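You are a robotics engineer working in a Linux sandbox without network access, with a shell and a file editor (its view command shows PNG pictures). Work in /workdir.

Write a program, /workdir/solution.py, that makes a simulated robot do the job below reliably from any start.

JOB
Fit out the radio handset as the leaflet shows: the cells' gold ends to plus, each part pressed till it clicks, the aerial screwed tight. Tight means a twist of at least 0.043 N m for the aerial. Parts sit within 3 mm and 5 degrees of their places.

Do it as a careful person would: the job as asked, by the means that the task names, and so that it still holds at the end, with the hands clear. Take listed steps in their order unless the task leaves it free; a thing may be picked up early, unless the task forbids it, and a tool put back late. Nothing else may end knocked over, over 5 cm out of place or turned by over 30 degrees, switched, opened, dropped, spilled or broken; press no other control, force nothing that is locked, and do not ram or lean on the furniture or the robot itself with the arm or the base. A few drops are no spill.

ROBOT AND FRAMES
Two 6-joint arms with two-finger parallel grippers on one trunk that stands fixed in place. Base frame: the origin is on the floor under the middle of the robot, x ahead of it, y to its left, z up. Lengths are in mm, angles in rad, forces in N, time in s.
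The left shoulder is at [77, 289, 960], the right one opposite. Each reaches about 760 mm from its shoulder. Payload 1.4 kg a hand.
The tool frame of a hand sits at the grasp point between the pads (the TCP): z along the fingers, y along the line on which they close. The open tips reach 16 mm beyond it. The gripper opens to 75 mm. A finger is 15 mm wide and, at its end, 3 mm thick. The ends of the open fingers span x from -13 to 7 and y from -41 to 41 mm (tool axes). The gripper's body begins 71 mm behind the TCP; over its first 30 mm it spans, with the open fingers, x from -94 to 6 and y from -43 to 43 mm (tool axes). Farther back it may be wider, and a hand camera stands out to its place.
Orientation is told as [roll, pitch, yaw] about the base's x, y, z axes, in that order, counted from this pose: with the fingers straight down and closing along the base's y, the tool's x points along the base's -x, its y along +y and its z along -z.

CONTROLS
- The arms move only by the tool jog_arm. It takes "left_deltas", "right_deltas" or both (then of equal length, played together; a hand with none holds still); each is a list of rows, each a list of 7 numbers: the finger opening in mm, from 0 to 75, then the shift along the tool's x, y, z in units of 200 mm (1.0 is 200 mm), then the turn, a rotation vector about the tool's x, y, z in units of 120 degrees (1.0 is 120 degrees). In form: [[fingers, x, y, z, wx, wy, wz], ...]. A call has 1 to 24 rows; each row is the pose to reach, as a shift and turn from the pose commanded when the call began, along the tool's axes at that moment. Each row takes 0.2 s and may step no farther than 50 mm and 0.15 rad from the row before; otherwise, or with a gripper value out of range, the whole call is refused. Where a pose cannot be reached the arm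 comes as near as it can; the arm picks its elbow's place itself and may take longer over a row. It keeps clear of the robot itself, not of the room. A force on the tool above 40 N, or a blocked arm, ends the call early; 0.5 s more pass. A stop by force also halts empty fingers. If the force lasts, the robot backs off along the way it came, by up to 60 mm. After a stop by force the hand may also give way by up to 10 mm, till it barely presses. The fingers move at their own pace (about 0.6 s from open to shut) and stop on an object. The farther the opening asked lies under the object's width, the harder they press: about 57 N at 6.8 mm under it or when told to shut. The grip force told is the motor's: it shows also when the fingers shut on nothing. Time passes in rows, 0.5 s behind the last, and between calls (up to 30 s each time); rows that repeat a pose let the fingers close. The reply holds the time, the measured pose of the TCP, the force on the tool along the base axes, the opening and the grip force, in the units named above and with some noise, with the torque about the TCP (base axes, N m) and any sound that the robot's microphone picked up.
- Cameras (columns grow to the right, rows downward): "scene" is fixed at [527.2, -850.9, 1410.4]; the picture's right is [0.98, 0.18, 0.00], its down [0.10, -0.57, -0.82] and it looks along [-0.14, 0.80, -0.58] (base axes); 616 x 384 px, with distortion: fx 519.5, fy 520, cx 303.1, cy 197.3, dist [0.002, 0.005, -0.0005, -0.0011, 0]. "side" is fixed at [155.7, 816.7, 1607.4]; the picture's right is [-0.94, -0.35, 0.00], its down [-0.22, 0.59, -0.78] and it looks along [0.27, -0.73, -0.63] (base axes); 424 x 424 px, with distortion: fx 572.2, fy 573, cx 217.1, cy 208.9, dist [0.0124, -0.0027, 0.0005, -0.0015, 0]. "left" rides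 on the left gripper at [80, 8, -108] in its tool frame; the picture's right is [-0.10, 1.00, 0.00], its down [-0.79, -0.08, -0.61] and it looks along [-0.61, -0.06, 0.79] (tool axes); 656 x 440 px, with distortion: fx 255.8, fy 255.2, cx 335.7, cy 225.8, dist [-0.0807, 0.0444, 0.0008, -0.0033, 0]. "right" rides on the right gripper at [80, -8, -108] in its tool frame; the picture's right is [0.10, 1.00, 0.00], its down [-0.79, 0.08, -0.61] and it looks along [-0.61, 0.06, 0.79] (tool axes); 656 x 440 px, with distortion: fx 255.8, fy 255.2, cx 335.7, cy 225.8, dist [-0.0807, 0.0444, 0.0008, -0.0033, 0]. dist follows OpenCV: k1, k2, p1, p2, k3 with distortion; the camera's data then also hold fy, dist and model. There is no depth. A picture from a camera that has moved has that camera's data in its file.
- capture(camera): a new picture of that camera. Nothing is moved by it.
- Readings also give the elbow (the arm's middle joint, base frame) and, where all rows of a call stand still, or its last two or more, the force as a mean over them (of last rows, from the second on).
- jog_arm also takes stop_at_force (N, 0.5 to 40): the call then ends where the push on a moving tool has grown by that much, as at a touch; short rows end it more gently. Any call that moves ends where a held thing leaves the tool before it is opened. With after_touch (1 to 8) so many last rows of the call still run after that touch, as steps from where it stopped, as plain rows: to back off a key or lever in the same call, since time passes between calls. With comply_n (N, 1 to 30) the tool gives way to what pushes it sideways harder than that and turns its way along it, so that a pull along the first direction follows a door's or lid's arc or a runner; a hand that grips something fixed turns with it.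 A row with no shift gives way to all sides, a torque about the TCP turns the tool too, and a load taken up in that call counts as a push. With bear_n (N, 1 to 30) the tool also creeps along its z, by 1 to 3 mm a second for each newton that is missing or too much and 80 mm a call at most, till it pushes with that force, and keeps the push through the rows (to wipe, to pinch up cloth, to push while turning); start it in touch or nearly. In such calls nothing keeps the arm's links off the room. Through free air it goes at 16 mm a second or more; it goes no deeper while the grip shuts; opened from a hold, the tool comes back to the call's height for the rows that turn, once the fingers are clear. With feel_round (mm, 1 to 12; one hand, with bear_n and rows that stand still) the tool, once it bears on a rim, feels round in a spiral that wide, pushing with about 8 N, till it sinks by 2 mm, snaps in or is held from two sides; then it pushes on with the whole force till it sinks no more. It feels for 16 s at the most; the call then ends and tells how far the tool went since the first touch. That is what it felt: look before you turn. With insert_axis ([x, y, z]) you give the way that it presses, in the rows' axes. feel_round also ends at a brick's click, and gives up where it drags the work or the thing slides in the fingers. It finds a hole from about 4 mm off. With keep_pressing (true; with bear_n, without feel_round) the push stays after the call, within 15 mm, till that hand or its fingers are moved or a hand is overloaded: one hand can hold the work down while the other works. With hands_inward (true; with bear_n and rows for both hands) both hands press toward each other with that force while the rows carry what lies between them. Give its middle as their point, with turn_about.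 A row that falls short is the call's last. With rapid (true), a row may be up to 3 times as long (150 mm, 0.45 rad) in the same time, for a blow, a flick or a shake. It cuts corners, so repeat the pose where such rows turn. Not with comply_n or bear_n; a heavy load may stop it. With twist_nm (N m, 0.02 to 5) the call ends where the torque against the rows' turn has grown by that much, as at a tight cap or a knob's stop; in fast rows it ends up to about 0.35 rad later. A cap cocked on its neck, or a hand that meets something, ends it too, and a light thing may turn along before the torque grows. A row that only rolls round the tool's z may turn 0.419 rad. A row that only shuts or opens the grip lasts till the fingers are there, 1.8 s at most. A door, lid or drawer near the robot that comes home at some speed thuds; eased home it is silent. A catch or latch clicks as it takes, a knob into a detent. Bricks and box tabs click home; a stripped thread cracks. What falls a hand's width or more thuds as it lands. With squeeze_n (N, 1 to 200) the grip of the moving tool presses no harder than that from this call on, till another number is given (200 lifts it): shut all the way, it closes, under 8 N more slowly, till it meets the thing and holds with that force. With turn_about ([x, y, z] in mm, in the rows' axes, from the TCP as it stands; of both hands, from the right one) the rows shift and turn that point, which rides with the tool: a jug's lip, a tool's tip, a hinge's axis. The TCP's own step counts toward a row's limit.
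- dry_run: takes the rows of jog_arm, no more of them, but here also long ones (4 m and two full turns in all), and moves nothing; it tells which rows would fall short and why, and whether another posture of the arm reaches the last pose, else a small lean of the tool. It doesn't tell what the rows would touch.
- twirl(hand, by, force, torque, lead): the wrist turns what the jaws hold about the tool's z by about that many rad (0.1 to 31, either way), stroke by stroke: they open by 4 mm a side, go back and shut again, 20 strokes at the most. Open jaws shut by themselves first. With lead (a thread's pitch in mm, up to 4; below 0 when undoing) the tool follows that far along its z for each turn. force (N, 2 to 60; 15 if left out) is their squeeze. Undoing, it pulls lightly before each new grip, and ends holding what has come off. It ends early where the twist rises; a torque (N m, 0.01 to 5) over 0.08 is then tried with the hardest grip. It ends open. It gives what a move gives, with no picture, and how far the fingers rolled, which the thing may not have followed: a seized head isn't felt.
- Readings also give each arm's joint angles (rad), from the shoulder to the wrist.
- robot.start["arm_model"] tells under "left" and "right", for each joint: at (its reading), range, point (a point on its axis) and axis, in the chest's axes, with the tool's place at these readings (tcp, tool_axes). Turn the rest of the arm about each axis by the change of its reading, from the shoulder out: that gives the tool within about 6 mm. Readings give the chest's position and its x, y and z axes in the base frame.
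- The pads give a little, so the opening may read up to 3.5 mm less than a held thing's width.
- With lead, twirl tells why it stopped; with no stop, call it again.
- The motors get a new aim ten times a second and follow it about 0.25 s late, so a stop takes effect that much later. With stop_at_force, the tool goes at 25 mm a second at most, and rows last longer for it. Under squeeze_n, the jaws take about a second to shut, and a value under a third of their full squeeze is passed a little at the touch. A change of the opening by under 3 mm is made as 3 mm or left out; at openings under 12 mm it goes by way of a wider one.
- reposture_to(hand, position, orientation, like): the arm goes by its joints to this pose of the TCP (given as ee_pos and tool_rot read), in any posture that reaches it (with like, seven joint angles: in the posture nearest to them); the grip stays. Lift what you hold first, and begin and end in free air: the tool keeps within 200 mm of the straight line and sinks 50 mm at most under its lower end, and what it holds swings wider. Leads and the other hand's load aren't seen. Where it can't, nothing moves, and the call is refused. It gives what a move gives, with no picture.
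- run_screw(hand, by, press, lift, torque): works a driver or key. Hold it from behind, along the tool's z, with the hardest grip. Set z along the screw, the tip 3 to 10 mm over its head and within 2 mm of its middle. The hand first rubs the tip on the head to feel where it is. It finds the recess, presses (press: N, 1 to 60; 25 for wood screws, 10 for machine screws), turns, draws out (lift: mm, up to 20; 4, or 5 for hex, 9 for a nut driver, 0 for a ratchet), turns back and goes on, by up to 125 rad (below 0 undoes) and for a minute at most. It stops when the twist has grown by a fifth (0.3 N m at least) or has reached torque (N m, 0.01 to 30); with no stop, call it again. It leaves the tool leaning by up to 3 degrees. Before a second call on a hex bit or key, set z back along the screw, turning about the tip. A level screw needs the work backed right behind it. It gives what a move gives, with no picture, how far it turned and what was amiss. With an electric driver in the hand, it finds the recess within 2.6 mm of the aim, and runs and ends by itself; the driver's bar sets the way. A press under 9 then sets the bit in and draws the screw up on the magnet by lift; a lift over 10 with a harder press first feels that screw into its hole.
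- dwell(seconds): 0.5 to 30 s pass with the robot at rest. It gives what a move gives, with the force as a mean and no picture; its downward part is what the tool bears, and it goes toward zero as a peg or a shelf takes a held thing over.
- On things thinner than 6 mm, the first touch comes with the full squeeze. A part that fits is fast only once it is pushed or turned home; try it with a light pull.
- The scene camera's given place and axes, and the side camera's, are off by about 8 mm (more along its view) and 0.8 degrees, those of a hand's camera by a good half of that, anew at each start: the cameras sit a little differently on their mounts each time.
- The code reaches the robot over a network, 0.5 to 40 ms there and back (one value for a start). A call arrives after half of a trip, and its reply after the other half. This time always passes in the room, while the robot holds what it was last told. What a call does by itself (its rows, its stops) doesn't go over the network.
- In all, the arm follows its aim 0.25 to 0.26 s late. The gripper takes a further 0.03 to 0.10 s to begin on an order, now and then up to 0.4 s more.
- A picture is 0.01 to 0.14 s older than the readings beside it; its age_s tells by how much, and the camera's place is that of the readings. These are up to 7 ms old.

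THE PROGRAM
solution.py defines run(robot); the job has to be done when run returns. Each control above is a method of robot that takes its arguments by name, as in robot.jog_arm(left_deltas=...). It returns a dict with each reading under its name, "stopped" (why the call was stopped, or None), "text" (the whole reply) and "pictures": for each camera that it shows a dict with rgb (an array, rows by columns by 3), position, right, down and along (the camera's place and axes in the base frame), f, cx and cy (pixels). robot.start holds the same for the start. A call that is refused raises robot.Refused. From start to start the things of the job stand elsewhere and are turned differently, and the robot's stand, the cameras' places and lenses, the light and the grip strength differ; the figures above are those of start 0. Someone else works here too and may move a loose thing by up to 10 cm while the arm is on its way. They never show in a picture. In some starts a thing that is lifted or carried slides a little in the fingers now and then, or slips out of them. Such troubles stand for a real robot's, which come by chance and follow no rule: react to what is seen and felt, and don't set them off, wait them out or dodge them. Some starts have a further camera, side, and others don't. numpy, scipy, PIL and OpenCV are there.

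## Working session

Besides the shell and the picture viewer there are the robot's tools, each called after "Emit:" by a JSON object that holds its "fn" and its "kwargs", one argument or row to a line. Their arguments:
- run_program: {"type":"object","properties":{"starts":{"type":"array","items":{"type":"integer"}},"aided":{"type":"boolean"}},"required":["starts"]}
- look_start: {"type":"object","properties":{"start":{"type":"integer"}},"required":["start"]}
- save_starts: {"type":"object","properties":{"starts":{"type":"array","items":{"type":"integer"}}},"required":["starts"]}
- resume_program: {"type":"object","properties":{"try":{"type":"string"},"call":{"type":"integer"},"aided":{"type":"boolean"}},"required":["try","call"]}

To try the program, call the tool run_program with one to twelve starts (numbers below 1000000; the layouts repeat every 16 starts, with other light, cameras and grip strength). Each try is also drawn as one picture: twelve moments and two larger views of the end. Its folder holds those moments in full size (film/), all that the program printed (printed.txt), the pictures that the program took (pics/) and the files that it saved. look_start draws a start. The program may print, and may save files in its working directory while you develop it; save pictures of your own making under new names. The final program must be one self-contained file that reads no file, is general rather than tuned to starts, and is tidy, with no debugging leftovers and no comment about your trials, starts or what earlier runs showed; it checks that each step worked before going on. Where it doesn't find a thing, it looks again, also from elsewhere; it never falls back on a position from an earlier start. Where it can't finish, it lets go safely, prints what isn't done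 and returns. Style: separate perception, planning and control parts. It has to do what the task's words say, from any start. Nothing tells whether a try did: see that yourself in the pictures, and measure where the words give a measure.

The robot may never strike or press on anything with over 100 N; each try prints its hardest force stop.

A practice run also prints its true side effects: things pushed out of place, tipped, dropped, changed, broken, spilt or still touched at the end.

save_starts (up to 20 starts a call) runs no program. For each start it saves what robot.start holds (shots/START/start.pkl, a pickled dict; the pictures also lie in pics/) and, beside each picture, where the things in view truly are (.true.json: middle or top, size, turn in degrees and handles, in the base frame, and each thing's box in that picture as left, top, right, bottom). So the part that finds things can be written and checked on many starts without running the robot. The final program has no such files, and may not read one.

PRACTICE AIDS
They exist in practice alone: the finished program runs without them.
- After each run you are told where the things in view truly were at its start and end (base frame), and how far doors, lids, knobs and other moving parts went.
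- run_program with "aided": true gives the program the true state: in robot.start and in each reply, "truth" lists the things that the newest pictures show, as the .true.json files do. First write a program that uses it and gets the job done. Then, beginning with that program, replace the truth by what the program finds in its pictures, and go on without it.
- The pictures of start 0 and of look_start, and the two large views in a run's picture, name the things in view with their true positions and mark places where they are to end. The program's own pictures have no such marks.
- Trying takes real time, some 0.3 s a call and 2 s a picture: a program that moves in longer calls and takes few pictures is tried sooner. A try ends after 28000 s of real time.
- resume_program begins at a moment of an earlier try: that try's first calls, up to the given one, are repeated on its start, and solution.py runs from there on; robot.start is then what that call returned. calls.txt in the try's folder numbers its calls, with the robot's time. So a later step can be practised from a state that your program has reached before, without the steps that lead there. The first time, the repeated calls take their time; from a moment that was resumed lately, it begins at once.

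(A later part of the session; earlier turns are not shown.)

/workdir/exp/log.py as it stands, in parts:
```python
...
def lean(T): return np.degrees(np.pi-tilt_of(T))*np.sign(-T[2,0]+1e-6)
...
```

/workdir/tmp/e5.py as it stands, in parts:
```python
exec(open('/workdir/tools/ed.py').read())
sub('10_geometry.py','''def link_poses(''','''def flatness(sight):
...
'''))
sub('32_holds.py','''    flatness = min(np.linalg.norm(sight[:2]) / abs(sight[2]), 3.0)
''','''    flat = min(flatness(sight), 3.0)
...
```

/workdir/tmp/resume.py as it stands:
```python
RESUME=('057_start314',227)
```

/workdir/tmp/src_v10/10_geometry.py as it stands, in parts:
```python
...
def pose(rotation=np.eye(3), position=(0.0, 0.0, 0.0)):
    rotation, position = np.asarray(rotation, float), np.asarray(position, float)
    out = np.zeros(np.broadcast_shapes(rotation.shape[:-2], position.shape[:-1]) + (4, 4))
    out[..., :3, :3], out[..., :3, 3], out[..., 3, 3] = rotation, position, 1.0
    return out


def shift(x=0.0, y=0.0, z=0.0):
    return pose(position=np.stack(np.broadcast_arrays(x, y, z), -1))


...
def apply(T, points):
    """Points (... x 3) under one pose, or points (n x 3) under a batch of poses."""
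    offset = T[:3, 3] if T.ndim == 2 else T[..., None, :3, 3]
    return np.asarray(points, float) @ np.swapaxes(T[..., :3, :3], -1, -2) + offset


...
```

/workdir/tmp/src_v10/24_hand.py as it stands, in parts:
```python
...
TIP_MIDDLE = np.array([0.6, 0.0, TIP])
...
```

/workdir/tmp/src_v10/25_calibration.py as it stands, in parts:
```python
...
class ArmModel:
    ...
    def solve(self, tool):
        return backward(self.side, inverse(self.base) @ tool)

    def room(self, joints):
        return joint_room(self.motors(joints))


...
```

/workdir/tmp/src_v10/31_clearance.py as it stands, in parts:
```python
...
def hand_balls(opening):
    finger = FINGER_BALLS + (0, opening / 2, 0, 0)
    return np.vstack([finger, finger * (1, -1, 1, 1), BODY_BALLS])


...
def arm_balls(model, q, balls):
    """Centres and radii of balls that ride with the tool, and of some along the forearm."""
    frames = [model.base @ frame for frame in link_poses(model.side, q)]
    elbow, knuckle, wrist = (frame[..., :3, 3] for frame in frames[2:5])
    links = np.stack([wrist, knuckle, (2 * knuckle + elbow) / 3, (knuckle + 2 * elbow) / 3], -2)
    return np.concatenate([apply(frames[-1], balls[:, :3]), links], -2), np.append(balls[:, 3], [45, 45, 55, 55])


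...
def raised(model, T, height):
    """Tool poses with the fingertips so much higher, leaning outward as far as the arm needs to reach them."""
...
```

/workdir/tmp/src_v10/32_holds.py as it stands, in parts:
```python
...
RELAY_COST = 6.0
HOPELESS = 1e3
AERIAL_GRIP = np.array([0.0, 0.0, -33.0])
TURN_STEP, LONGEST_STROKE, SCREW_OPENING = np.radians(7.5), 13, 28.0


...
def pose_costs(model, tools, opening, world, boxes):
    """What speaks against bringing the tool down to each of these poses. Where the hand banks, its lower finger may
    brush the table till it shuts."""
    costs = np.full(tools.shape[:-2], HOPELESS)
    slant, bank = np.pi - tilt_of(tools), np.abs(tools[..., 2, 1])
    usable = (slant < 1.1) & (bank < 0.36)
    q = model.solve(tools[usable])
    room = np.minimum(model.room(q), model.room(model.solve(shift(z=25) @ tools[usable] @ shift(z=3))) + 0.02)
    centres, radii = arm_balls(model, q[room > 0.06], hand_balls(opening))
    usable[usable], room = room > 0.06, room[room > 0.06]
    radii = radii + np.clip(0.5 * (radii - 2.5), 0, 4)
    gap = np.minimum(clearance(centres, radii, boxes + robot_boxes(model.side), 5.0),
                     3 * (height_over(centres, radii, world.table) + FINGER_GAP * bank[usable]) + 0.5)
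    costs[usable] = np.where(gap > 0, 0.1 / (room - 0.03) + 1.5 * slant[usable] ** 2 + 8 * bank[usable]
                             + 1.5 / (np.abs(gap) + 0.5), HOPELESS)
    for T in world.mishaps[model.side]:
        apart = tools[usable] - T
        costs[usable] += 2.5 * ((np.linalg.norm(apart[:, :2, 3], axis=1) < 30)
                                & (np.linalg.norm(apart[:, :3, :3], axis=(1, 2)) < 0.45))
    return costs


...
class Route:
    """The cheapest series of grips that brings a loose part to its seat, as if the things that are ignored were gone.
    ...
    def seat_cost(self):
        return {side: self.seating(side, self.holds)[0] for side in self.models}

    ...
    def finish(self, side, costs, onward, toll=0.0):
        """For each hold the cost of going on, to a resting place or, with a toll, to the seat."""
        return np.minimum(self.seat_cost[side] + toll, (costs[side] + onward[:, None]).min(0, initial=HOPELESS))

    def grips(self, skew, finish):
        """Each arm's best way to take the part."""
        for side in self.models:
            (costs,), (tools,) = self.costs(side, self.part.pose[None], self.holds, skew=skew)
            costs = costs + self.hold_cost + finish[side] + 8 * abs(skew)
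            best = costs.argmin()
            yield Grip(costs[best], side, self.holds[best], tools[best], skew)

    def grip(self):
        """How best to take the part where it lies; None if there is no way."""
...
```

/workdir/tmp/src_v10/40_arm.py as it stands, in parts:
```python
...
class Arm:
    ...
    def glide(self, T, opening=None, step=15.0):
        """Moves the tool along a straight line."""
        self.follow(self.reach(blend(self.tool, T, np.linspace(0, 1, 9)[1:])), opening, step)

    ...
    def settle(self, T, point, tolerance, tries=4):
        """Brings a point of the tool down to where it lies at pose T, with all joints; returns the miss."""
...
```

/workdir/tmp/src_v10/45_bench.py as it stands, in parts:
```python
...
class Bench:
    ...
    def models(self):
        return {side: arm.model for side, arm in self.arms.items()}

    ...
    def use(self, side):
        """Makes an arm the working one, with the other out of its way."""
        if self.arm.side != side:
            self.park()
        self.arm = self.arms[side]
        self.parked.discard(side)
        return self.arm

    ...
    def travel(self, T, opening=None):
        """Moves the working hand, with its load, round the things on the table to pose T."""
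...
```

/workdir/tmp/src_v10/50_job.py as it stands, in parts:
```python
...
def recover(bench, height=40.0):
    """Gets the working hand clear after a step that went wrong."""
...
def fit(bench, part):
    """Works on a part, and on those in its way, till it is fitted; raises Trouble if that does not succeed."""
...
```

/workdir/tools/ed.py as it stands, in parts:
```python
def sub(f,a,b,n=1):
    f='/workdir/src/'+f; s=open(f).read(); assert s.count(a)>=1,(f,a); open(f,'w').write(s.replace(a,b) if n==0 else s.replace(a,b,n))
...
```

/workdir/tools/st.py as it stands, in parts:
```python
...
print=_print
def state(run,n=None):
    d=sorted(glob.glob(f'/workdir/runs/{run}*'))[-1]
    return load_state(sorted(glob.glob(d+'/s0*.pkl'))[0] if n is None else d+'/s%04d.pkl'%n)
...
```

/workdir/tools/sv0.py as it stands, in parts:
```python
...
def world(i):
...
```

```bash
cd /workdir && cat src/10_geometry.py src/31_clearance.py; cat tools/st.py tools/rs.sh tools/mk.sh; ls runs | tail -30
```

```text
# ======================================================================================
# Geometry and kinematics. Poses are 4 x 4 matrices in mm; most helpers take batches.
# ======================================================================================

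X, Y, Z = np.eye(3)
FINGERS_DOWN = np.diag([-1.0, 1.0, -1.0])
SIDES = {"left": 1, "right": -1}
JOINT_LOW = np.array([-2.58, -1.535, 0.55, -1.535, 0.035, -2.059])
JOINT_HIGH = np.array([3.01, 2.059, 3.054, 1.535, 3.106, 2.059])
ARM_BASE = np.array([60.0, 300.0, 960.0])
SHOULDER, UPPER_ARM, FOREARM, WRIST, HAND = 20.0, 264.0, (245.0, 60.0), 74.0, (166.3, 44.0)


def unit(v):
    return v / np.maximum(np.linalg.norm(v, axis=-1, keepdims=True), 1e-12)


def pose(rotation=np.eye(3), position=(0.0, 0.0, 0.0)):
    rotation, position = np.asarray(rotation, float), np.asarray(position, float)
    out = np.zeros(np.broadcast_shapes(rotation.shape[:-2], position.shape[:-1]) + (4, 4))
    out[..., :3, :3], out[..., :3, 3], out[..., 3, 3] = rotation, position, 1.0
    return out


def shift(x=0.0, y=0.0, z=0.0):
    return pose(position=np.stack(np.broadcast_arrays(x, y, z), -1))


def turn(axis, angle):
    """Pose that turns about an axis through the origin."""
    vector = np.asarray(axis, float) * np.asarray(angle, float)[..., None]
    matrix = Rotation.from_rotvec(vector.reshape(-1, 3)).as_matrix()
    return pose(matrix.reshape(vector.shape[:-1] + (3, 3)))


def about(point, angle):
    """Pose that turns about the upright through a point."""
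    return pose(position=point) @ turn(Z, angle) @ pose(position=-point)


def twist(v):
    """Pose from three shifts and a rotation vector."""
    v = np.asarray(v, float)
    return pose(position=v[..., :3]) @ turn(v[..., 3:], 1.0)


def untwist(T):
    vector = Rotation.from_matrix(T[..., :3, :3].reshape(-1, 3, 3)).as_rotvec()
    return np.concatenate([T[..., :3, 3], vector.reshape(T.shape[:-2] + (3,))], -1)


def inverse(T):
    back = np.swapaxes(T[..., :3, :3], -1, -2)
    return pose(back, -(back @ T[..., :3, 3:])[..., 0])


def apply(T, points):
    """Points (... x 3) under one pose, or points (n x 3) under a batch of poses."""
    offset = T[:3, 3] if T.ndim == 2 else T[..., None, :3, 3]
    return np.asarray(points, float) @ np.swapaxes(T[..., :3, :3], -1, -2) + offset


def blend(start, end, fractions):
    """Poses along the straight way from start to end."""
    fractions = np.asarray(fractions, float)
    turning = untwist(inverse(start) @ end)[3:]
    way = start @ turn(turning, fractions)
    way[..., :3, 3] = start[:3, 3] + fractions[..., None] * (end - start)[:3, 3]
    return way


def tilt_of(T):
    """Angle between a pose's z axis and the upright."""
    return np.arccos(np.clip(T[..., 2, 2], -1.0, 1.0))


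def heading_of(T):
    return np.arctan2(T[..., 1, 0], T[..., 0, 0])


def flatness(sight):
    """How far a line of sight runs for each mm that it falls."""
    return np.linalg.norm(sight[:2]) / max(-sight[2], 1e-3)


def link_poses(side, q):
    """Frames of the six joints and of the tool."""
    sign, q = SIDES[side], np.moveaxis(np.asarray(q, float), -1, 0)
    steps = (pose(position=ARM_BASE * (1, sign, 1)) @ turn(-sign * Z, q[0]),
             shift(x=SHOULDER) @ turn(Y, q[1]),
             shift(z=UPPER_ARM) @ turn(Y, q[2] - np.pi / 2),
             shift(FOREARM[0], 0.0, FOREARM[1]) @ turn(Y, q[3]),
             shift(x=WRIST) @ turn(sign * Z, q[4] - np.pi / 2),
             turn(-sign * X, q[5]),
             shift(HAND[0], 0.0, -HAND[1]) @ turn(Y, np.pi / 2))
    return list(itertools.accumulate(steps, np.matmul))


def forward(side, q):
    return link_poses(side, q)[-1]


def jacobian(side, q):
    """Shift and turn of the tool (base axes) for each joint."""
    sign, frames = SIDES[side], link_poses(side, q)
    axes = np.stack([f[..., :3, :3] @ a for f, a in zip(frames, (-sign * Z, Y, Y, Y, sign * Z, -sign * X))], -2)
    levers = np.stack([frames[-1][..., :3, 3] - f[..., :3, 3] for f in frames[:6]], -2)
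    return np.swapaxes(np.concatenate([np.cross(axes, levers), axes], -1), -1, -2)


def backward(side, T):
    """Elbow-up joint angles for tool poses; NaN where they are out of reach."""
    sign, x, z = SIDES[side], T[..., :3, 0], T[..., :3, 2]
    wrist = T[..., :3, 3] - HAND[1] * x - HAND[0] * z - ARM_BASE * (1, sign, 1)
    azimuth = np.arctan2(wrist[..., 1], wrist[..., 0])
    out = unit(wrist * (1, 1, 0))
    across = np.cross(Z, out)
    pitch = np.arctan2(-z[..., 2], (z * out).sum(-1))
    along = np.cos(pitch)[..., None] * out - np.sin(pitch)[..., None] * Z
    knuckle = wrist - WRIST * along
    radius, height, forearm = (knuckle * out).sum(-1) - SHOULDER, knuckle[..., 2], np.hypot(*FOREARM)
    cosine = (radius ** 2 + height ** 2 - UPPER_ARM ** 2 - forearm ** 2) / (2 * UPPER_ARM * forearm)
    bend = np.arccos(np.where(np.abs(cosine) <= 1, cosine, np.nan))
    lean = np.arctan2(radius, height) - np.arctan2(forearm * np.sin(bend), UPPER_ARM + forearm * np.cos(bend))
    elbow = bend + np.arctan2(FOREARM[1], FOREARM[0])
    under = np.cross(across, along)
    roll = np.arctan2((np.cross(under, x) * z).sum(-1), (under * x).sum(-1))
    swing = np.arcsin(np.clip((z * across).sum(-1), -1, 1))
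    return np.stack([-sign * azimuth, lean, elbow, pitch - lean - elbow + np.pi / 2,
                     np.pi / 2 + sign * swing, -sign * roll], -1)


def read_motors(side, T, q):
    """The joint angles that best agree with both the reading T of the tool's pose and their own, coarser reading q."""
    weights = np.repeat([1 / 0.1, 1 / 0.0005], 3)
    slopes, now = weights[:, None] * jacobian(side, q), forward(side, q)
    errors = weights * np.append((T - now)[:3, 3], untwist(T @ inverse(now))[3:])
    return q + np.linalg.solve(slopes.T @ slopes + spread([0.001] * 6), slopes.T @ errors)


def joint_room(q):
    """Distance of the nearest joint from its limit; -1 where there is no posture."""
    return np.nan_to_num(np.minimum(q - JOINT_LOW, JOINT_HIGH - q).min(-1), nan=-1.0)


def robust_fit(residuals, start, steps, prior, rounds=4):
    """Gauss-Newton fit that discounts outliers.

    residuals maps a batch of parameter vectors to errors in standard deviations, prior is the
    information on the parameters' being zero. Returns the parameters, the information that the
    errors gave on them, and the last errors."""
    x, steps = np.array(start, float), np.asarray(steps, float)
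    for _ in range(rounds):
        errors = residuals(x + np.vstack([np.zeros(len(x)), np.diag(steps)]))
        slopes = (errors[1:] - errors[0]) / steps[:, None]
        scale = max(2.0, 2.0 * np.median(np.abs(errors[0])))
        weighted = slopes / (1 + (errors[0] / scale) ** 2)
        information = weighted @ slopes.T
        x -= np.linalg.solve(information + prior, weighted @ errors[0] + prior @ x)
    return x, information, residuals(x[None])[0]


def spread(*sigmas):
    """Information matrix of independent parameters with these standard deviations."""
    return np.diag(1.0 / np.square(np.hstack(sigmas)))


# ======================================================================================
# Planning: the things on the table, and how near the arm comes to them
# ======================================================================================

HANDSET_BODY = ((-85, 85), (-56, 56), (0, FACE))
# spans of what stands on the face: socket, boss, stud, and on each side stick, bay wall and cell clips
HANDSET_SOLIDS = ([((-51.5, -28.5), (33.5, 48.5), (FACE, 38)), ((-9, 9), (31, 49), (FACE, 34)),
                   ((-3, 3), (37, 43), (FACE, 42))]
                  + [span for x in (-1, 1) for span in (
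                      ((60 * x - 11, 60 * x + 11), (-19, 3), (FACE, 37)),
                      ((60 * x - 3, 60 * x + 3), (-11, -5), (FACE, 54)),
                      ((28 * x - 2, 28 * x + 2), (-45, 3), (FACE, 46)),
                      ((18.5 * x - 3, 18.5 * x + 3), (-46, 4), (FACE, 40)),
                      ((10 * x - 1.5, 10 * x + 1.5), (-28.5, -13.5), (FACE, 41)))])
# the coloured patches of the face
HANDSET_PATCHES = [("dark", block((-29.5, 29.5), (-46, 4), (FACE, 46))),
                   ("dark", block((-51.5, -28.5), (33.5, 48.5), (FACE, 38))),
                   ("dark", lathe((FACE, 9), (34, 9)) + (0, 40, 0))] + [
    patch for colour, middle in RINGS.items()
    for patch in ((colour, lathe((0, RING_RADIUS)) + middle), ("dark", lathe((0, 15), (12, 4)) + middle))]
DARKS = {"dark", "black", "green"}
LEAFLET_WIDTH = 440.0


class Part:
    """A part of the job: its seat in the handset's frame, and where it lies while it is loose.

    Its heights over home: travel at the seat's mouth, rim when it has missed and stands on the rim, and less than
    entered once it is inside. The hand has to be able to bring it to one of its stops: cells go in aslant, and a
    push does the last few mm."""

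    def __init__(self, name, kind, seat, travel, rim, entered):
        self.name, self.kind, self.seat = name, kind, seat
        self.travel, self.rim, self.entered = travel, rim, entered
        self.stops = (shift(z=6.6) @ seat @ turn(Y, np.array([0.245, -0.245])) if kind is CELL
                      else shift(z=0.25 * travel) @ seat[None])
        self.pose, self.in_way_of, self.seated, self.fitted, self.attempts = None, None, False, False, 0

    def set_in(self):
        """Notes that the part is in its seat, and that no attempt has yet been made to get it home."""
        self.seated, self.attempts = True, 0


def job_parts():
    """The parts in the leaflet's order."""
    return [Part("first cell", CELL, shift(-0.3, -6, 41), 12.0, 12.0, 4.5),
            Part("second cell", CELL, shift(-0.3, -36, 41), 12.0, 12.0, 4.5),
            Part("cover", COVER, shift(0, -21, 41.25), 17.0, 14.5, 8.0),
            Part("crystal", CRYSTAL, shift(-40, 41, 42), 8.0, 6.2, 4.5),
            Part("red knob", RED_KNOB, shift(-60, -8, 54.1), 10.0, 9.1, 5.0),
            Part("blue knob", BLUE_KNOB, shift(60, -8, 54.1), 10.0, 9.1, 5.0),
            Part("aerial", AERIAL, shift(0, 40, 84), 8.0, 8.5, 5.3)]


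class World:
    """What is known about the table, and the poses of each tool at which something went wrong."""

    def __init__(self, handset):
        self.handset, self.table, self.parts = handset, handset[2, 3], job_parts()
        self.holder, self.leaflet, self.clutter, self.feet, self.ground = None, None, [], [], np.zeros((0, 3))
        self.mishaps = {side: [] for side in SIDES}

    @property
    def levels(self):
        return self.table, self.table + 2 * HOLDER.half[2]

    def place_of(self, part):
        return self.handset @ part.seat if part.seated else part.pose

    def first_to_move(self, part):
        """Of the parts that are in another's way the nearest to the robot, or else the given part."""
        hindering = [other for other in self.parts if other.in_way_of is not None and other.pose is not None]
        return min(hindering, key=lambda other: other.pose[0, 3], default=part)

    def others(self, *parts):
        return [(other.kind, self.place_of(other)) for other in self.parts
                if other not in parts and self.place_of(other) is not None]

    def boxes(self, *without):
        boxes = [spanned(self.handset, *spans) for spans in [HANDSET_BODY] + HANDSET_SOLIDS] + self.clutter
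        if self.leaflet is not None:
            boxes.append(self.leaflet)
        if self.holder is not None:
            boxes += [Box(self.holder, HOLDER.half), spanned(self.holder, (-27, 27), (-48, 48), (0, 15))]
        return boxes + [Box(T, kind.half) for kind, T in self.others(*without)]

    def level_at(self, point):
        """The height of the top that lies under a point."""
        if self.on_handset(shift(*point[:2], self.table + 2 * FACE)):
            return self.table + FACE
        on_holder = self.holder is not None and within(point, [Box(self.holder, HOLDER.half + 200 * Z)], 0.0)
        return self.levels[int(on_holder)]

    def floats(self, kind, T):
        """Whether a thing at pose T would have nothing under it."""
        return self.holder is not None and not self.on_handset(T) and kind.foot(T) > self.level_at(T[:3, 3]) + 3

    def sightings(self, views, part, leniency):
        """Poses and matches of things like a part: first the plain ones, then those that may have merged with
        their lookalikes. A cell could pass for the aerial's base, so that is never sought among its lookalikes."""
        terms = part.kind, self.levels, (0.45 if part.kind is CELL else 0.62) - leniency, self.floats
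        if part.kind is not AERIAL:
            yield from find_parts(views, *terms)
        yield from find_parts([view.hide([], self.lookalikes(part)) for view in views], *terms)
        if part.kind is AERIAL:
            views = [view.hide([points for _, points in self.patches(part)]) for view in views]
            yield from find_fallen_aerial(views, self.levels, self.level_at, 0.42 - 0.7 * leniency)

    def find_loose(self, views, parts, leniency):
        """Finds those of these like parts that are not seated. The nearer one is to be fitted first."""
        loose, found = [part for part in parts if not part.seated], []
        seats = [self.place_of(part) for part in parts if part.seated]
        for T, _ in self.sightings(views, loose[0], leniency) if loose else ():
            #D log("  found", loose[0].kind.name, T[:3, 3], "tilt %.0f" % np.degrees(tilt_of(T)), "%.2f" % _)
            if all(np.linalg.norm((T - other)[:3, 3]) > 13 for other in seats + found):
                found.append(T)
            if len(found) == len(loose):
                break
        found.sort(key=lambda T: T[0, 3])
        found += [part.pose for part in loose if part.pose is not None and self.on_handset(part.pose)]
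        for part, T in zip(loose, found + [None] * len(loose)):
            part.pose = T

    def take_stock(self, views, rng, leniency=0.0):
        """Finds the loose parts and what else is in the way."""
        if holders := find_parts(views, HOLDER, self.levels):
            self.holder = holders[0][0]
        for _, parts in itertools.groupby(self.parts, operator.attrgetter("kind")):
            self.find_loose(views, list(parts), leniency)
        if self.leaflet is None and (box := find_leaflet(views, self.table, rng)):
            self.feet += list(apply(box.pose, block((-1, 1), (-1,), (1,)) * box.half))
            self.leaflet = box._replace(half=box.half + max(45.0, LEAFLET_WIDTH - 2 * box.half[0]) * X)
        self.clutter = []
        self.feet += [corner for box in self.boxes() if box is not self.leaflet
                      for corner in apply(box.pose, block(*[(-1, 1)] * 3) * box.half)]
        self.ground = find_ground(views, self.table, np.array(self.feet))
        self.clutter = find_clutter(views, self.table, self.boxes())

    def patches(self, part):
        """The coloured solids of the handset and of the other parts."""
        return ([(colour, apply(self.handset, points)) for colour, points in HANDSET_PATCHES]
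                + [(colour, apply(T, points)) for kind, T in self.others(part) for colour, points in kind.pieces])

    def lookalikes(self, part):
        """For each colour of a part the other solids that look like that."""
        return [(own, [points for colour, points in self.patches(part) if colour == own or {own, colour} <= DARKS])
                for own, _ in part.kind.pieces if own]

    def isolate(self, view, part, T):
        """The view, blind to the solids that may hide a part at pose T or look like it."""
        eye, foot = view.pose[:3, 3], part.kind.foot(T)
        before = [points for _, points in self.patches(part) if points[:, 2].max() > foot
                  and np.linalg.norm(points.mean(0) - eye) < np.linalg.norm(T[:3, 3] - eye)]
        return view.hide(before, self.lookalikes(part))

    def on_handset(self, T):
        return bool(within(T[:3, 3], [spanned(self.handset, *HANDSET_BODY[:2], (FACE, 150))], 0.0))


def finger_balls():
    """Centres and radii of balls that fill the finger on the tool's +y side, y counted from its pad."""
    balls = []
    for z in (13.8, 10.0, 5.5, 0.0, -7.0, -16.0, -27.0, -41.0, -58.0):
        back, front, thick = (np.interp(-z, -FINGER[:, 0], column) for column in FINGER[:, 1:].T)
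        balls += [(x, thick / 2, z, thick / 2) for x in np.linspace(back + thick / 2, front - thick / 2, 4)]
    return np.array(balls)


FINGER_BALLS = finger_balls()
# the gripper's body, its motor, and its camera on a stalk
BODY_BALLS = np.array([(x, y, -86, 20) for x in (-8, -44, -80) for y in (-32, 0, 32)]
                      + [(-44, 0, -125, 38), (-44, 0, -166, 42), (88, -7, -118, 17), (88, 7, -118, 17)]
                      + [(x, 0, -120, 12) for x in (8, 33, 58)])


def hand_balls(opening):
    finger = FINGER_BALLS + (0, opening / 2, 0, 0)
    return np.vstack([finger, finger * (1, -1, 1, 1), BODY_BALLS])


def part_balls(kind, T):
    """Balls that fill a part at pose T."""
    radius = min(kind.half.min(), 8.0)
    spots = block(*(np.linspace(radius - half, half - radius, int(half / radius + 0.5)) for half in kind.half))
    return np.column_stack([apply(T, spots), np.full(len(spots), radius)])


def arm_balls(model, q, balls):
    """Centres and radii of balls that ride with the tool, and of some along the forearm."""
    frames = [model.base @ frame for frame in link_poses(model.side, q)]
    elbow, knuckle, wrist = (frame[..., :3, 3] for frame in frames[2:5])
    links = np.stack([wrist, knuckle, (2 * knuckle + elbow) / 3, (knuckle + 2 * elbow) / 3], -2)
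    return np.concatenate([apply(frames[-1], balls[:, :3]), links], -2), np.append(balls[:, 3], [45, 45, 55, 55])


def robot_boxes(side):
    """Boxes round the trunk's beam and round the parked hand of the other arm."""
    return [spanned(np.eye(4), (-155, 155), (-400, 400), (700, 895)),
            spanned(park_pose(side) @ shift(y=-2 * park_pose(side)[1, 3]), (-100, 110), (-60, 60), (-230, 20))]


def clearance(centres, radii, boxes, most=40.0):
    """For each set of balls the least distance to any of the boxes."""
    least = np.full(centres.shape[:-2], most)
    low, high = (centres - radii[:, None]).min(-2), (centres + radii[:, None]).max(-2)
    for box in boxes:
        extent = np.abs(box.pose[:3, :3]) @ box.half + most
        near = ((low < box.pose[:3, 3] + extent) & (high > box.pose[:3, 3] - extent)).all(-1)
        beyond = np.abs(apply(inverse(box.pose), centres[near])) - box.half
        distance = np.sqrt((np.maximum(beyond, 0) ** 2).sum(-1)) + np.minimum(beyond.max(-1), 0) - radii
        least[near] = np.minimum(least[near], distance.min(-1))
    return least


def height_over(centres, radii, level):
    return (centres[..., 2] - radii).min(-1) - level


def outward(side, T):
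    """The level direction from an arm's foot to a pose."""
    return unit((T[..., :3, 3] - ARM_BASE * (1, SIDES[side], 1)) * (1, 1, 0))


def raised(model, T, height):
    """Tool poses with the fingertips so much higher, leaning outward as far as the arm needs to reach them."""
    tips, axis = shift(z=height) @ T @ pose(position=TIP_MIDDLE), np.cross(outward(model.side, T), Z)
    poses = np.array([pose((turn(axis, lean) @ T)[..., :3, :3], tips[..., :3, 3]) @ pose(position=-TIP_MIDDLE)
                      for lean in np.arange(0, 0.7, 0.08)])
    best = np.minimum(model.room(model.solve(poses)), 0.05).argmax(0)
    return np.take_along_axis(poses, best[None, ..., None, None], 0)[0]


def free_path(model, start, goal, balls, world, boxes):
    """Joint angles of a low way from start to goal that keeps clear of the boxes, or None."""
    def stations(q, steps):
        T = model.tool(q)
        out = outward(model.side, T)
        aside = pose(position=np.array(steps) @ (-out, np.cross(Z, out))) @ T
        qs = model.solve(raised(model, aside[:, None], np.array([0, 20, 40, 65, 95, 135, 190]))).reshape(-1, 6)
        return np.vstack([q, qs[1:][model.room(qs[1:]) > 0.03]])

    def gaps(way):
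        centres, radii = arm_balls(model, way, balls)
        return (np.minimum(clearance(centres, radii, boxes), height_over(centres, radii, world.table)),
                centres[..., :len(balls), 2].min(-1) - world.table)

    def cost(a, b, count):
        a, b = np.broadcast_arrays(a, b)
        way = np.linspace(a, b, count, axis=-2)
        gap, rise = gaps(way)
        wanted = np.minimum(*(end_gap + 0.3 * np.linalg.norm((way - end) * LEVERS, axis=-1)
                              for end, end_gap in zip((start, goal), end_gaps)))
        lack = np.maximum(np.minimum(wanted, 20.0) - gap, 0).max(-1)
        return np.linalg.norm((b - a) * LEVERS, axis=-1) * (1 + rise.mean(-1) / 200) + 60 * lack + 1e4 * (lack > 9)

    boxes = boxes + robot_boxes(model.side)
    end_gaps, count = gaps(np.array([start, goal]))[0], int(np.linalg.norm((goal - start) * LEVERS) / 35) + 5
    for steps in ([(0, 0), (50, 0), (120, 0)], block((0, 60), (0, -60, 60))):
        first, last = stations(start, steps), stations(goal, steps)
        total = cost(start, first, 8)[:, None] + cost(first[:, None], last, count) + cost(last, goal, 8)
        i, j = np.unravel_index(total.argmin(), total.shape)
        if total[i, j] < 1e4:
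            return np.array([first[i], last[j], goal])
    return None


import glob,os,sys
os.chdir('/workdir/tmp')
exec((str().join(open(f).read() for f in sorted(glob.glob("/workdir/src/[0-9]*.py")))).replace("#D ","" if os.environ.get("DEV") else "#D ")+open("/workdir/exp/log.py").read())
print=_print
def state(run,n=None):
    d=sorted(glob.glob(f'/workdir/runs/{run}*'))[-1]
    return load_state(sorted(glob.glob(d+'/s0*.pkl'))[0] if n is None else d+'/s%04d.pkl'%n)
def sv(name,im): cv2.imwrite('/workdir/tmp/%s.png'%name,im[...,::-1])
#!/bin/bash
# rs.sh TRY CALL [extra] -> dev build that resumes
cd /workdir; echo "RESUME=('$1',$2)" > tmp/resume.py; shift; shift; tools/mk.sh dev tmp/resume.py "$@"
#!/bin/bash
# usage: mk.sh [dev [extra files...]]  -> solution.py
cd /workdir
if [ "$1" = dev ]; then shift; cat src/[0-9]*.py exp/log.py "$@" | sed 's/#D //' > solution.py
else cat src/[0-9]*.py | grep -v '#D ' > solution.py; fi
python3 -m py_compile solution.py && wc -l solution.py
056_start237
056_start238
056_start243
056_start244
056_start252
056_start268
057_start260
057_start276
057_start284
057_start300
057_start304
057_start305
057_start306
057_start309
057_start314
057_start319
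058_start314
059_start400
059_start401
059_start402
059_start403
059_start404
059_start405
059_start406
059_start407
059_start408
059_start409
060_start401
061_start401
062_start401
```

```bash
cd /workdir && ls runs/059_start401 runs/060_start401 runs/061_start401 runs/062_start401 | head -80; grep -n -i 'stop\|force' runs/059_start401/calls.txt | head -20; cat runs/062_start401/printed.txt | tail -40; cat tmp/h.py
```

```text
runs/059_start401:
calls.txt
film
film.png
pics
printed.txt
solution.py

runs/060_start401:
calls.txt
d001_part.jpg
d001_part.pkl
d002_part.jpg
d002_part.pkl
d003_held.jpg
d003_held.pkl
d004_held.jpg
d004_held.pkl
d005_held.jpg
d005_held.pkl
d006_part.jpg
d006_part.pkl
d007_part.jpg
d007_part.pkl
d008_held.jpg
d008_held.pkl
d009_held.jpg
d009_held.pkl
d010_held.jpg
d010_held.pkl
d011_part.jpg
d011_part.pkl
d012_part.jpg
d012_part.pkl
d013_held.jpg
d013_held.pkl
d014_held.jpg
d014_held.pkl
d015_held.jpg
d015_held.pkl
d016_held.jpg
d016_held.pkl
d017_part.jpg
d017_part.pkl
d018_part.jpg
d018_part.pkl
d019_part.jpg
d019_part.pkl
d020_part.jpg
d020_part.pkl
d021_held.jpg
d021_held.pkl
d022_held.jpg
d022_held.pkl
d023_part.jpg
d023_part.pkl
d024_part.jpg
d024_part.pkl
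d025_part.jpg
d025_part.pkl
d026_part.jpg
d026_part.pkl
d027_held.jpg
d027_held.pkl
d028_held.jpg
d028_held.pkl
d029_held.jpg
d029_held.pkl
d030_held.jpg
d030_held.pkl
d031_held.jpg
d031_held.pkl
d032_held.jpg
d032_held.pkl
d033_held.jpg
d033_held.pkl
film
film.png
log.txt
pics
clock: 461.0
left_ee_pos: [328.3, 224.5, 761.6]
left_tool_rot: [-0.028, -0.545, -0.143]
left_force: [-1.2, 0.1, 4.9]
left_wrist_torque: [-0.13, 0.08, -0.08]
left_width: 36.0
left_grip_force: 0.0
left_joint angles: [0.283, 0.236, 0.0, 2.697, -0.333, 1.616, 0.12]
left_elbow: [138.0, 276.8, 1217.1]
right_ee_pos: [320.0, -311.1, 1085.6]
right_tool_rot: [-0.03, -0.56, 0.03]
right_force: [0.5, 0.9, 0.4]
right_wrist_torque: [-0.01, 0.03, -0.02]
right_width: 19.7
right_grip_force: 0.0
right_joint angles: [-0.038, -0.314, 0.0, 1.71, 1.185, 1.564, -0.058]
right_elbow: [-0.9, -298.1, 1210.9]
left joints allow a turn about the tool's z of: [2.269, -1.92]
chest position: [-0.1, -0.1, 960.0]
chest axes: [[1.0, 0.0, 0.0001], [0.0, 1.0, 0.0], [-0.0001, 0.0, 1.0]]
stops so far: 1, the hardest at 40 N
stopped in row 9 (left hand): the force on the tool passed its limit at 40 N (the readings are from after the stop); the commanded pose is now the measured one
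_fit=fit
def fit(bench,part):
    if part.kind in (CELL,COVER,CRYSTAL): _fit(bench,part)
_play=Arm.play
def play(self,*a,**k):
    try: return _play(self,*a,**k)
    except Trouble:
        log('   TEXT',self.reply['text']); log('   tool',deg(self.tool),''.join(__import__('traceback').format_stack()[-5:-1])); raise
Arm.play=play
```

```bash
cd /workdir && cat > tmp/e1.py <<'E'
exec(open('/workdir/tools/st.py').read())
b=state('060',183)
p=b.world.parts[3]
r=Route(b.models,b.world,p)
for g in r.grips(0.0,r.seat_cost): print('direct',g.side,g.cost,b.models[g.side].solve(g.tool), lean(g.tool), g.hold.width)
_,onward,costs=r.relays
fin={s:(costs[s]+onward[:,None]).min(0) for s in b.models}
for g in r.grips(0.0,fin): print('relay',g.side,g.cost,b.models[g.side].solve(g.tool), lean(g.tool), g.hold.width)
(c,),(t,)=r.costs('left',p.pose[None],r.holds)
fin2=r.finish('left',costs,onward)
for i in np.argsort(c+r.hold_cost+fin2)[:25]:
    print(i,'%.1f %.1f %.1f seat %.1f'%(c[i],r.hold_cost[i],fin2[i],r.seat_cost['left'][i]),np.round(b.models['left'].solve(t[i]),2),'%.0f'%lean(t[i]),r.holds[i].width, apply(t[i],TIP_MIDDLE)[2]-b.world.table)
E
python3 tmp/e1.py; grep -n "def room" -A6 src/25_calibration.py
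```

```text
direct left 1001.2402537595211 [0.2 nan nan nan 1.5 3.1] 112.48883125451081 16
direct right 1502.5383128885444 [ 1.0  1.2  0.8  0.6  1.4 -0.3] 29.99321278886867 24
relay left 11.848159711982124 [ 0.3  0.3  2.7 -0.3  1.6  0.1] 30.011169275337444 16
relay right 20.857740688603222 [ 1.0  1.2  0.8  0.6  1.4 -0.3] 29.99321278886867 24
14 1.0 0.8 10.1 seat 1500.0 [ 0.3  0.3  2.7 -0.3  1.6  0.1] 30 16 3.7037337918014828
17 1.5 0.8 9.7 seat 1500.0 [ 0.3  0.3  2.8 -0.6  1.6  0.1] 38 16 3.7037337918014828
20 2.8 0.8 9.4 seat 1500.0 [ 0.3  0.4  2.9 -0.9  1.6  0.1] 45 16 3.7037337918014828
72 1.7 3.0 9.5 seat 1500.0 [ 0.3  0.3  2.9 -0.7  1.6  0.1] 40 16 5.618531605751741
73 2.5 3.0 9.3 seat 1500.0 [ 0.3  0.3  3.0 -0.9  1.6  0.1] 45 16 5.471156110659649
1 0.4 0.4 17.9 seat 1500.0 [0.3 0.6 2.1 0.5 1.6 0.1] 0 16 1.703733843839018
4 0.5 0.4 18.0 seat 1500.0 [0.3 0.5 2.2 0.3 1.6 0.1] 8 16 1.7208950071889149
70 0.5 0.4 18.0 seat 1513.2 [0.2 0.7 1.9 0.7 1.6 0.0] -7 16 1.7231323757823702
2 0.4 0.8 17.9 seat 1500.0 [0.3 0.6 2.1 0.5 1.6 0.1] 0 16 3.7037337918014828
5 0.4 0.8 18.0 seat 1500.0 [0.3 0.5 2.2 0.3 1.6 0.1] 8 16 3.7037337918014828
71 0.4 0.8 18.0 seat 1513.2 [0.2 0.7 1.9 0.7 1.6 0.0] -7 16 3.7060729334805274
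7 0.8 0.4 18.1 seat 1500.0 [0.3 0.4 2.4 0.1 1.6 0.1] 15 16 1.7719830918903199
8 0.5 0.8 18.0 seat 1500.0 [0.3 0.4 2.4 0.1 1.6 0.1] 15 16 3.7037337918014828
83 0.4 1.0 17.9 seat 1500.0 [ 0.4  0.5  2.2  0.4  1.6 -1.4] 0 24 1.7049034146784834
68 0.5 0.8 18.1 seat 1512.5 [0.2 0.8 1.7 0.9 1.6 0.0] -15 16 3.7060729334805274
85 0.5 1.0 18.0 seat 1500.0 [ 0.3  0.4  2.3  0.4  1.4 -1.4] 8 24 1.7220446241294667
81 0.5 1.0 18.0 seat 1500.0 [ 0.5  0.5  2.2  0.5  1.7 -1.3] -7 24 1.7219827588418184
11 0.7 0.8 18.1 seat 1500.0 [ 0.3  0.3  2.5 -0.1  1.6  0.1] 23 16 3.703733791801369
65 0.7 0.8 18.2 seat 1511.2 [0.2 0.9 1.5 1.1 1.6 0.0] -22 16 3.7060729334804137
84 0.4 1.4 17.9 seat 1500.0 [ 0.4  0.5  2.2  0.4  1.6 -1.4] 0 24 3.704903362640948
67 1.1 0.4 18.3 seat 1512.5 [0.2 0.8 1.7 0.9 1.6 0.0] -15 16 1.7741204287640358
86 0.5 1.4 17.9 seat 1500.0 [ 0.3  0.4  2.3  0.4  1.4 -1.4] 8 24 3.704903362641062
82 0.4 1.4 18.0 seat 1500.0 [ 0.5  0.5  2.2  0.5  1.7 -1.3] -7 24 3.704903362640948
87 0.8 1.0 18.1 seat 1500.0 [ 0.2  0.4  2.3  0.4  1.3 -1.5] 15 24 1.7731130963485384
88 0.6 1.4 18.0 seat 1500.0 [ 0.2  0.4  2.3  0.4  1.3 -1.5] 15 24 3.704903362640948
60:    def room(self, joints):
61-        return joint_room(self.motors(joints))
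62-
63-
64-# a posture, and the camera's pose toward the handset with the information on it
65-Sighting = collections.namedtuple("Sighting", "side motors drive camera information")
66-
```

```bash
cd /workdir && cat > tmp/h.py <<'E'
def hook(bench):
    part=bench.world.parts[3]; r=Route(bench.models,bench.world,part)
    (c,),(t,)=r.costs('left',part.pose[None],r.holds)
    arm=bench.use('left')
    for i in (14,17,20):
        for h in (20,8):
            T=shift(z=h)@t[i]
            try:
                bench.travel(raised(arm.model,T,25),36)
                arm.glide(shift(z=14)@T)
                for _ in range(2):
                    m=arm.settle(T,TIP_MIDDLE,1.5,1)
                    print('lean %.0f h %d miss %.1f'%(lean(T),h,m),np.round(arm.motors,2).tolist(),arm.force,'tip over table %.1f'%(apply(arm.tool,TIP_MIDDLE)[2]-bench.world.table))
            except Trouble as e:
                print('lean %.0f h %d'%(lean(T),h),e,np.round(arm.motors,2).tolist(),'tip over table %.1f'%(apply(arm.tool,TIP_MIDDLE)[2]-bench.world.table))
                recover(bench)
    return True
E
tools/rs.sh 060_start401 183 tmp/h.py
```

```text
2635 solution.py
```

Emit:
{"fn": "resume_program", "kwargs": {
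  "try": "060_start401",
  "call": 183
}}

```text
start 401: the program ran to its end; ended at 430 s after 29 calls; force stops 0; side effects: none; picture: runs/063_start401/film.png
truly, at the start (base frame, mm): radio handset middle [522.0, 122.0, 767.0], turned -148.0 degrees; green cell middle [470.0, -12.0, 752.0], turned -93.0 degrees; green cell middle [447.0, -125.0, 747.0], turned 16.0 degrees; cell cover middle [352.0, 49.0, 752.0], turned 43.0 degrees; crystal middle [346.0, 222.0, 744.0], turned -102.0 degrees; red stick knob middle [389.0, 289.0, 750.0], turned 104.0 degrees; blue stick knob middle [544.0, 309.0, 750.0], turned 7.0 degrees; aerial middle [492.0, -62.0, 798.0], turned -90.0 degrees; yellow two-by-two sloped brick middle [405.0, -315.0, 752.0], turned 87.0 degrees; toy wheel middle [485.0, -411.0, 754.0], turned to 0.0 degrees (shut 0.0, open 360.0); red two-by-two sloped brick middle [480.0, -315.0, 752.0], turned 92.0 degrees; black two-by-two sloped brick middle [405.0, -225.0, 752.0], turned 94.0 degrees; toy wheel middle [485.0, -509.0, 754.0], turned to 0.0 degrees (shut 0.0, open 360.0); dark grey wheeled base middle [525.0, -460.0, 758.0], turned -90.0 degrees; black two-by-two sloped brick middle [480.0, -225.0, 752.0], turned 97.0 degrees; toy wheel middle [565.0, -411.0, 754.0], turned to 0.0 degrees (shut 0.0, open 360.0)
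truly, at the end (base frame, mm): radio handset middle [520.0, 122.0, 767.0], turned -147.0 degrees; green cell middle [501.0, 152.0, 781.0], turned -147.0 degrees; green cell middle [517.0, 127.0, 781.0], turned -147.0 degrees; cell cover middle [509.0, 139.0, 782.0], turned 33.0 degrees; crystal middle [346.0, 222.0, 744.0], turned -102.0 degrees; red stick knob middle [389.0, 289.0, 750.0], turned 104.0 degrees; blue stick knob middle [544.0, 309.0, 750.0], turned 7.0 degrees; aerial middle [492.0, -62.0, 798.0], turned -90.0 degrees; cell holder middle [440.0, -62.0, 750.0], turned -90.0 degrees; yellow two-by-two sloped brick middle [405.0, -315.0, 752.0], turned 87.0 degrees; black two-by-two sloped brick middle [405.0, -225.0, 752.0], turned 94.0 degrees; red two-by-two sloped brick middle [480.0, -315.0, 752.0], turned 92.0 degrees; black two-by-two sloped brick middle [480.0, -225.0, 752.0], turned 97.0 degrees; toy wheel middle [485.0, -411.0, 754.0], turned to 0.0 degrees (shut 0.0, open 360.0); dark grey wheeled base middle [525.0, -460.0, 758.0], turned -90.0 degrees; grey two-by-four building plate middle [555.0, -315.0, 745.0], turned -82.0 degrees
truly, parts that move: toy wheel turns from 0 (shut) to 360 (open) degrees: 0 at the start, 0 to 0 on the way, 0 at the end; toy wheel turns from 0 (shut) to 360 (open) degrees: 0 at the start, 0 to 0 on the way, 0 at the end; toy wheel turns from 0 (shut) to 360 (open) degrees: 0 at the start, 0 to 0 on the way, 0 at the end; toy wheel turns from 0 (shut) to 360 (open) degrees: 0 at the start, 0 to 0 on the way, 0 at the end
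lean 30 h 20 miss 5.6 [0.27, 0.16, 2.67, -0.24, 1.59, 0.11] [-3.1 -0.5  1.4] tip over table 19.5
lean 30 h 20 miss 3.6 [0.27, 0.16, 2.67, -0.23, 1.59, 0.1] [-3.2 -0.6  1.6] tip over table 21.2
lean 30 h 8 miss 5.2 [0.28, 0.22, 2.69, -0.31, 1.6, 0.11] [-2.8 -0.2  1.7] tip over table 8.7
lean 30 h 8 miss 4.0 [0.28, 0.21, 2.69, -0.31, 1.59, 0.1] [-3.0 -0.8  2.3] tip over table 10.3
lean 38 h 20 miss 4.6 [0.28, 0.14, 2.81, -0.49, 1.61, 0.1] [-2.7 -0.6  2.2] tip over table 20.3
lean 38 h 20 miss 3.0 [0.28, 0.13, 2.81, -0.49, 1.61, 0.11] [-2.9 -0.3  1.8] tip over table 21.8
lean 38 h 8 miss 1.9 [0.29, 0.21, 2.82, -0.57, 1.61, 0.11] [-2.9 -0.7  2.3] tip over table 10.1
lean 38 h 8 miss 1.1 [0.28, 0.21, 2.81, -0.57, 1.61, 0.11] [-2.3 -0.3  2.2] tip over table 10.6
lean 45 h 20 miss 15.1 [0.3, 0.05, 2.95, -0.68, 1.62, 0.11] [1.3 0.5 2.8] tip over table 37.1
lean 45 h 20 miss 14.2 [0.3, 0.06, 2.96, -0.71, 1.62, 0.11] [-0.3 -0.1  3.6] tip over table 36.9
lean 45 h 8 miss 11.2 [0.3, 0.19, 2.96, -0.82, 1.63, 0.11] [0.7 0.5 3.2] tip over table 20.6
lean 45 h 8 miss 11.8 [0.31, 0.19, 2.96, -0.84, 1.64, 0.11] [1.7 1.9 4.3] tip over table 21.9
```

```bash
cd /workdir && cat > tmp/ed1.py <<'E'
exec(open('/workdir/tools/ed.py').read())
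sub('32_holds.py','''    centres, radii = arm_balls(model, q[room > 0.06], hand_balls(opening))
    usable[usable], room = room > 0.06, room[room > 0.06]
''','''    usable[usable], q, room = room > 0.06, q[room > 0.06], room[room > 0.06]
    centres, radii = arm_balls(model, q, hand_balls(opening))
''')
sub('32_holds.py','''                             + 1.5 / (np.abs(gap) + 0.5), HOPELESS)''','''                             + 70 * np.maximum(q[:, 2] - TIGHT_FOLD, 0) + 1.5 / (np.abs(gap) + 0.5), HOPELESS)''')
sub('32_holds.py','''HOPELESS = 1e3
''','''HOPELESS = 1e3
# an arm whose elbow is folded more tightly is hard to aim, and hardly gives way to the table
TIGHT_FOLD = 2.58
''')
E
python3 tmp/ed1.py && cat > tmp/e1.py <<'E'
exec(open('/workdir/tools/st.py').read())
b=state('060',183)
p=b.world.parts[3]
g=Route(b.models,b.world,p).grip()
print(g.side,g.cost,b.models[g.side].solve(g.tool), lean(g.tool), g.hold.width)
E
python3 tmp/e1.py; cat > tmp/h.py <<'E'
def hook(bench):
    fit(bench, bench.world.parts[3]); return True
E
tools/rs.sh 060_start401 183 tmp/h.py
```

```text
left 14.297531822814193 [0.2 1.1 1.4 1.2 1.4 0.2] -29.988832118018532 16
2622 solution.py
```

Emit:
{"fn": "resume_program", "kwargs": {
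  "try": "060_start401",
  "call": 183
}}

```text
start 401: the program ran to its end; ended at 543 s after 94 calls; force stops 0; side effects: none; picture: runs/064_start401/film.png
truly, at the start (base frame, mm): radio handset middle [522.0, 122.0, 767.0], turned -148.0 degrees; green cell middle [470.0, -12.0, 752.0], turned -93.0 degrees; green cell middle [447.0, -125.0, 747.0], turned 16.0 degrees; cell cover middle [352.0, 49.0, 752.0], turned 43.0 degrees; crystal middle [346.0, 222.0, 744.0], turned -102.0 degrees; red stick knob middle [389.0, 289.0, 750.0], turned 104.0 degrees; blue stick knob middle [544.0, 309.0, 750.0], turned 7.0 degrees; aerial middle [492.0, -62.0, 798.0], turned -90.0 degrees; yellow two-by-two sloped brick middle [405.0, -315.0, 752.0], turned 87.0 degrees; toy wheel middle [485.0, -411.0, 754.0], turned to 0.0 degrees (shut 0.0, open 360.0); red two-by-two sloped brick middle [480.0, -315.0, 752.0], turned 92.0 degrees; black two-by-two sloped brick middle [405.0, -225.0, 752.0], turned 94.0 degrees; toy wheel middle [485.0, -509.0, 754.0], turned to 0.0 degrees (shut 0.0, open 360.0); dark grey wheeled base middle [525.0, -460.0, 758.0], turned -90.0 degrees; black two-by-two sloped brick middle [480.0, -225.0, 752.0], turned 97.0 degrees; toy wheel middle [565.0, -411.0, 754.0], turned to 0.0 degrees (shut 0.0, open 360.0)
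truly, at the end (base frame, mm): radio handset middle [520.0, 122.0, 767.0], turned -147.0 degrees; cell cover middle [509.0, 139.0, 782.0], turned 33.0 degrees; crystal middle [576.0, 109.0, 782.0], turned -147.0 degrees; red stick knob middle [389.0, 289.0, 750.0], turned 104.0 degrees; blue stick knob middle [544.0, 309.0, 750.0], turned 7.0 degrees; aerial middle [492.0, -62.0, 798.0], turned -90.0 degrees; leaflet middle [742.0, 94.0, 873.0], turned -89.0 degrees; cell holder middle [440.0, -62.0, 750.0], turned -90.0 degrees; red two-by-two sloped brick middle [555.0, -225.0, 752.0], turned -90.0 degrees; yellow two-by-two sloped brick middle [405.0, -315.0, 752.0], turned 87.0 degrees; black two-by-two sloped brick middle [405.0, -225.0, 752.0], turned 94.0 degrees; black two-by-two sloped brick middle [480.0, -225.0, 752.0], turned 97.0 degrees; red two-by-two sloped brick middle [480.0, -315.0, 752.0], turned 92.0 degrees; toy wheel middle [485.0, -411.0, 754.0], turned to 0.0 degrees (shut 0.0, open 360.0); dark grey wheeled base middle [525.0, -460.0, 758.0], turned -90.0 degrees; grey two-by-four building plate middle [555.0, -315.0, 745.0], turned -82.0 degrees
truly, parts that move: toy wheel turns from 0 (shut) to 360 (open) degrees: 0 at the start, 0 to 0 on the way, 0 at the end; toy wheel turns from 0 (shut) to 360 (open) degrees: 0 at the start, 0 to 0 on the way, 0 at the end; toy wheel turns from 0 (shut) to 360 (open) degrees: 0 at the start, 0 to 0 on the way, 0 at the end; toy wheel turns from 0 (shut) to 360 (open) degrees: 0 at the start, 0 to 0 on the way, 0 at the end
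```

```bash
cd /workdir && cp -r src tmp/src_v11 && tools/mk.sh && awk 'length>120' solution.py | wc -l; grep -n '#D\|log(\|snap(' solution.py
```

```text
2493 solution.py
0
478:        if (np.abs(np.log(radii / RING_RADIUS)) > 0.45).any():
```

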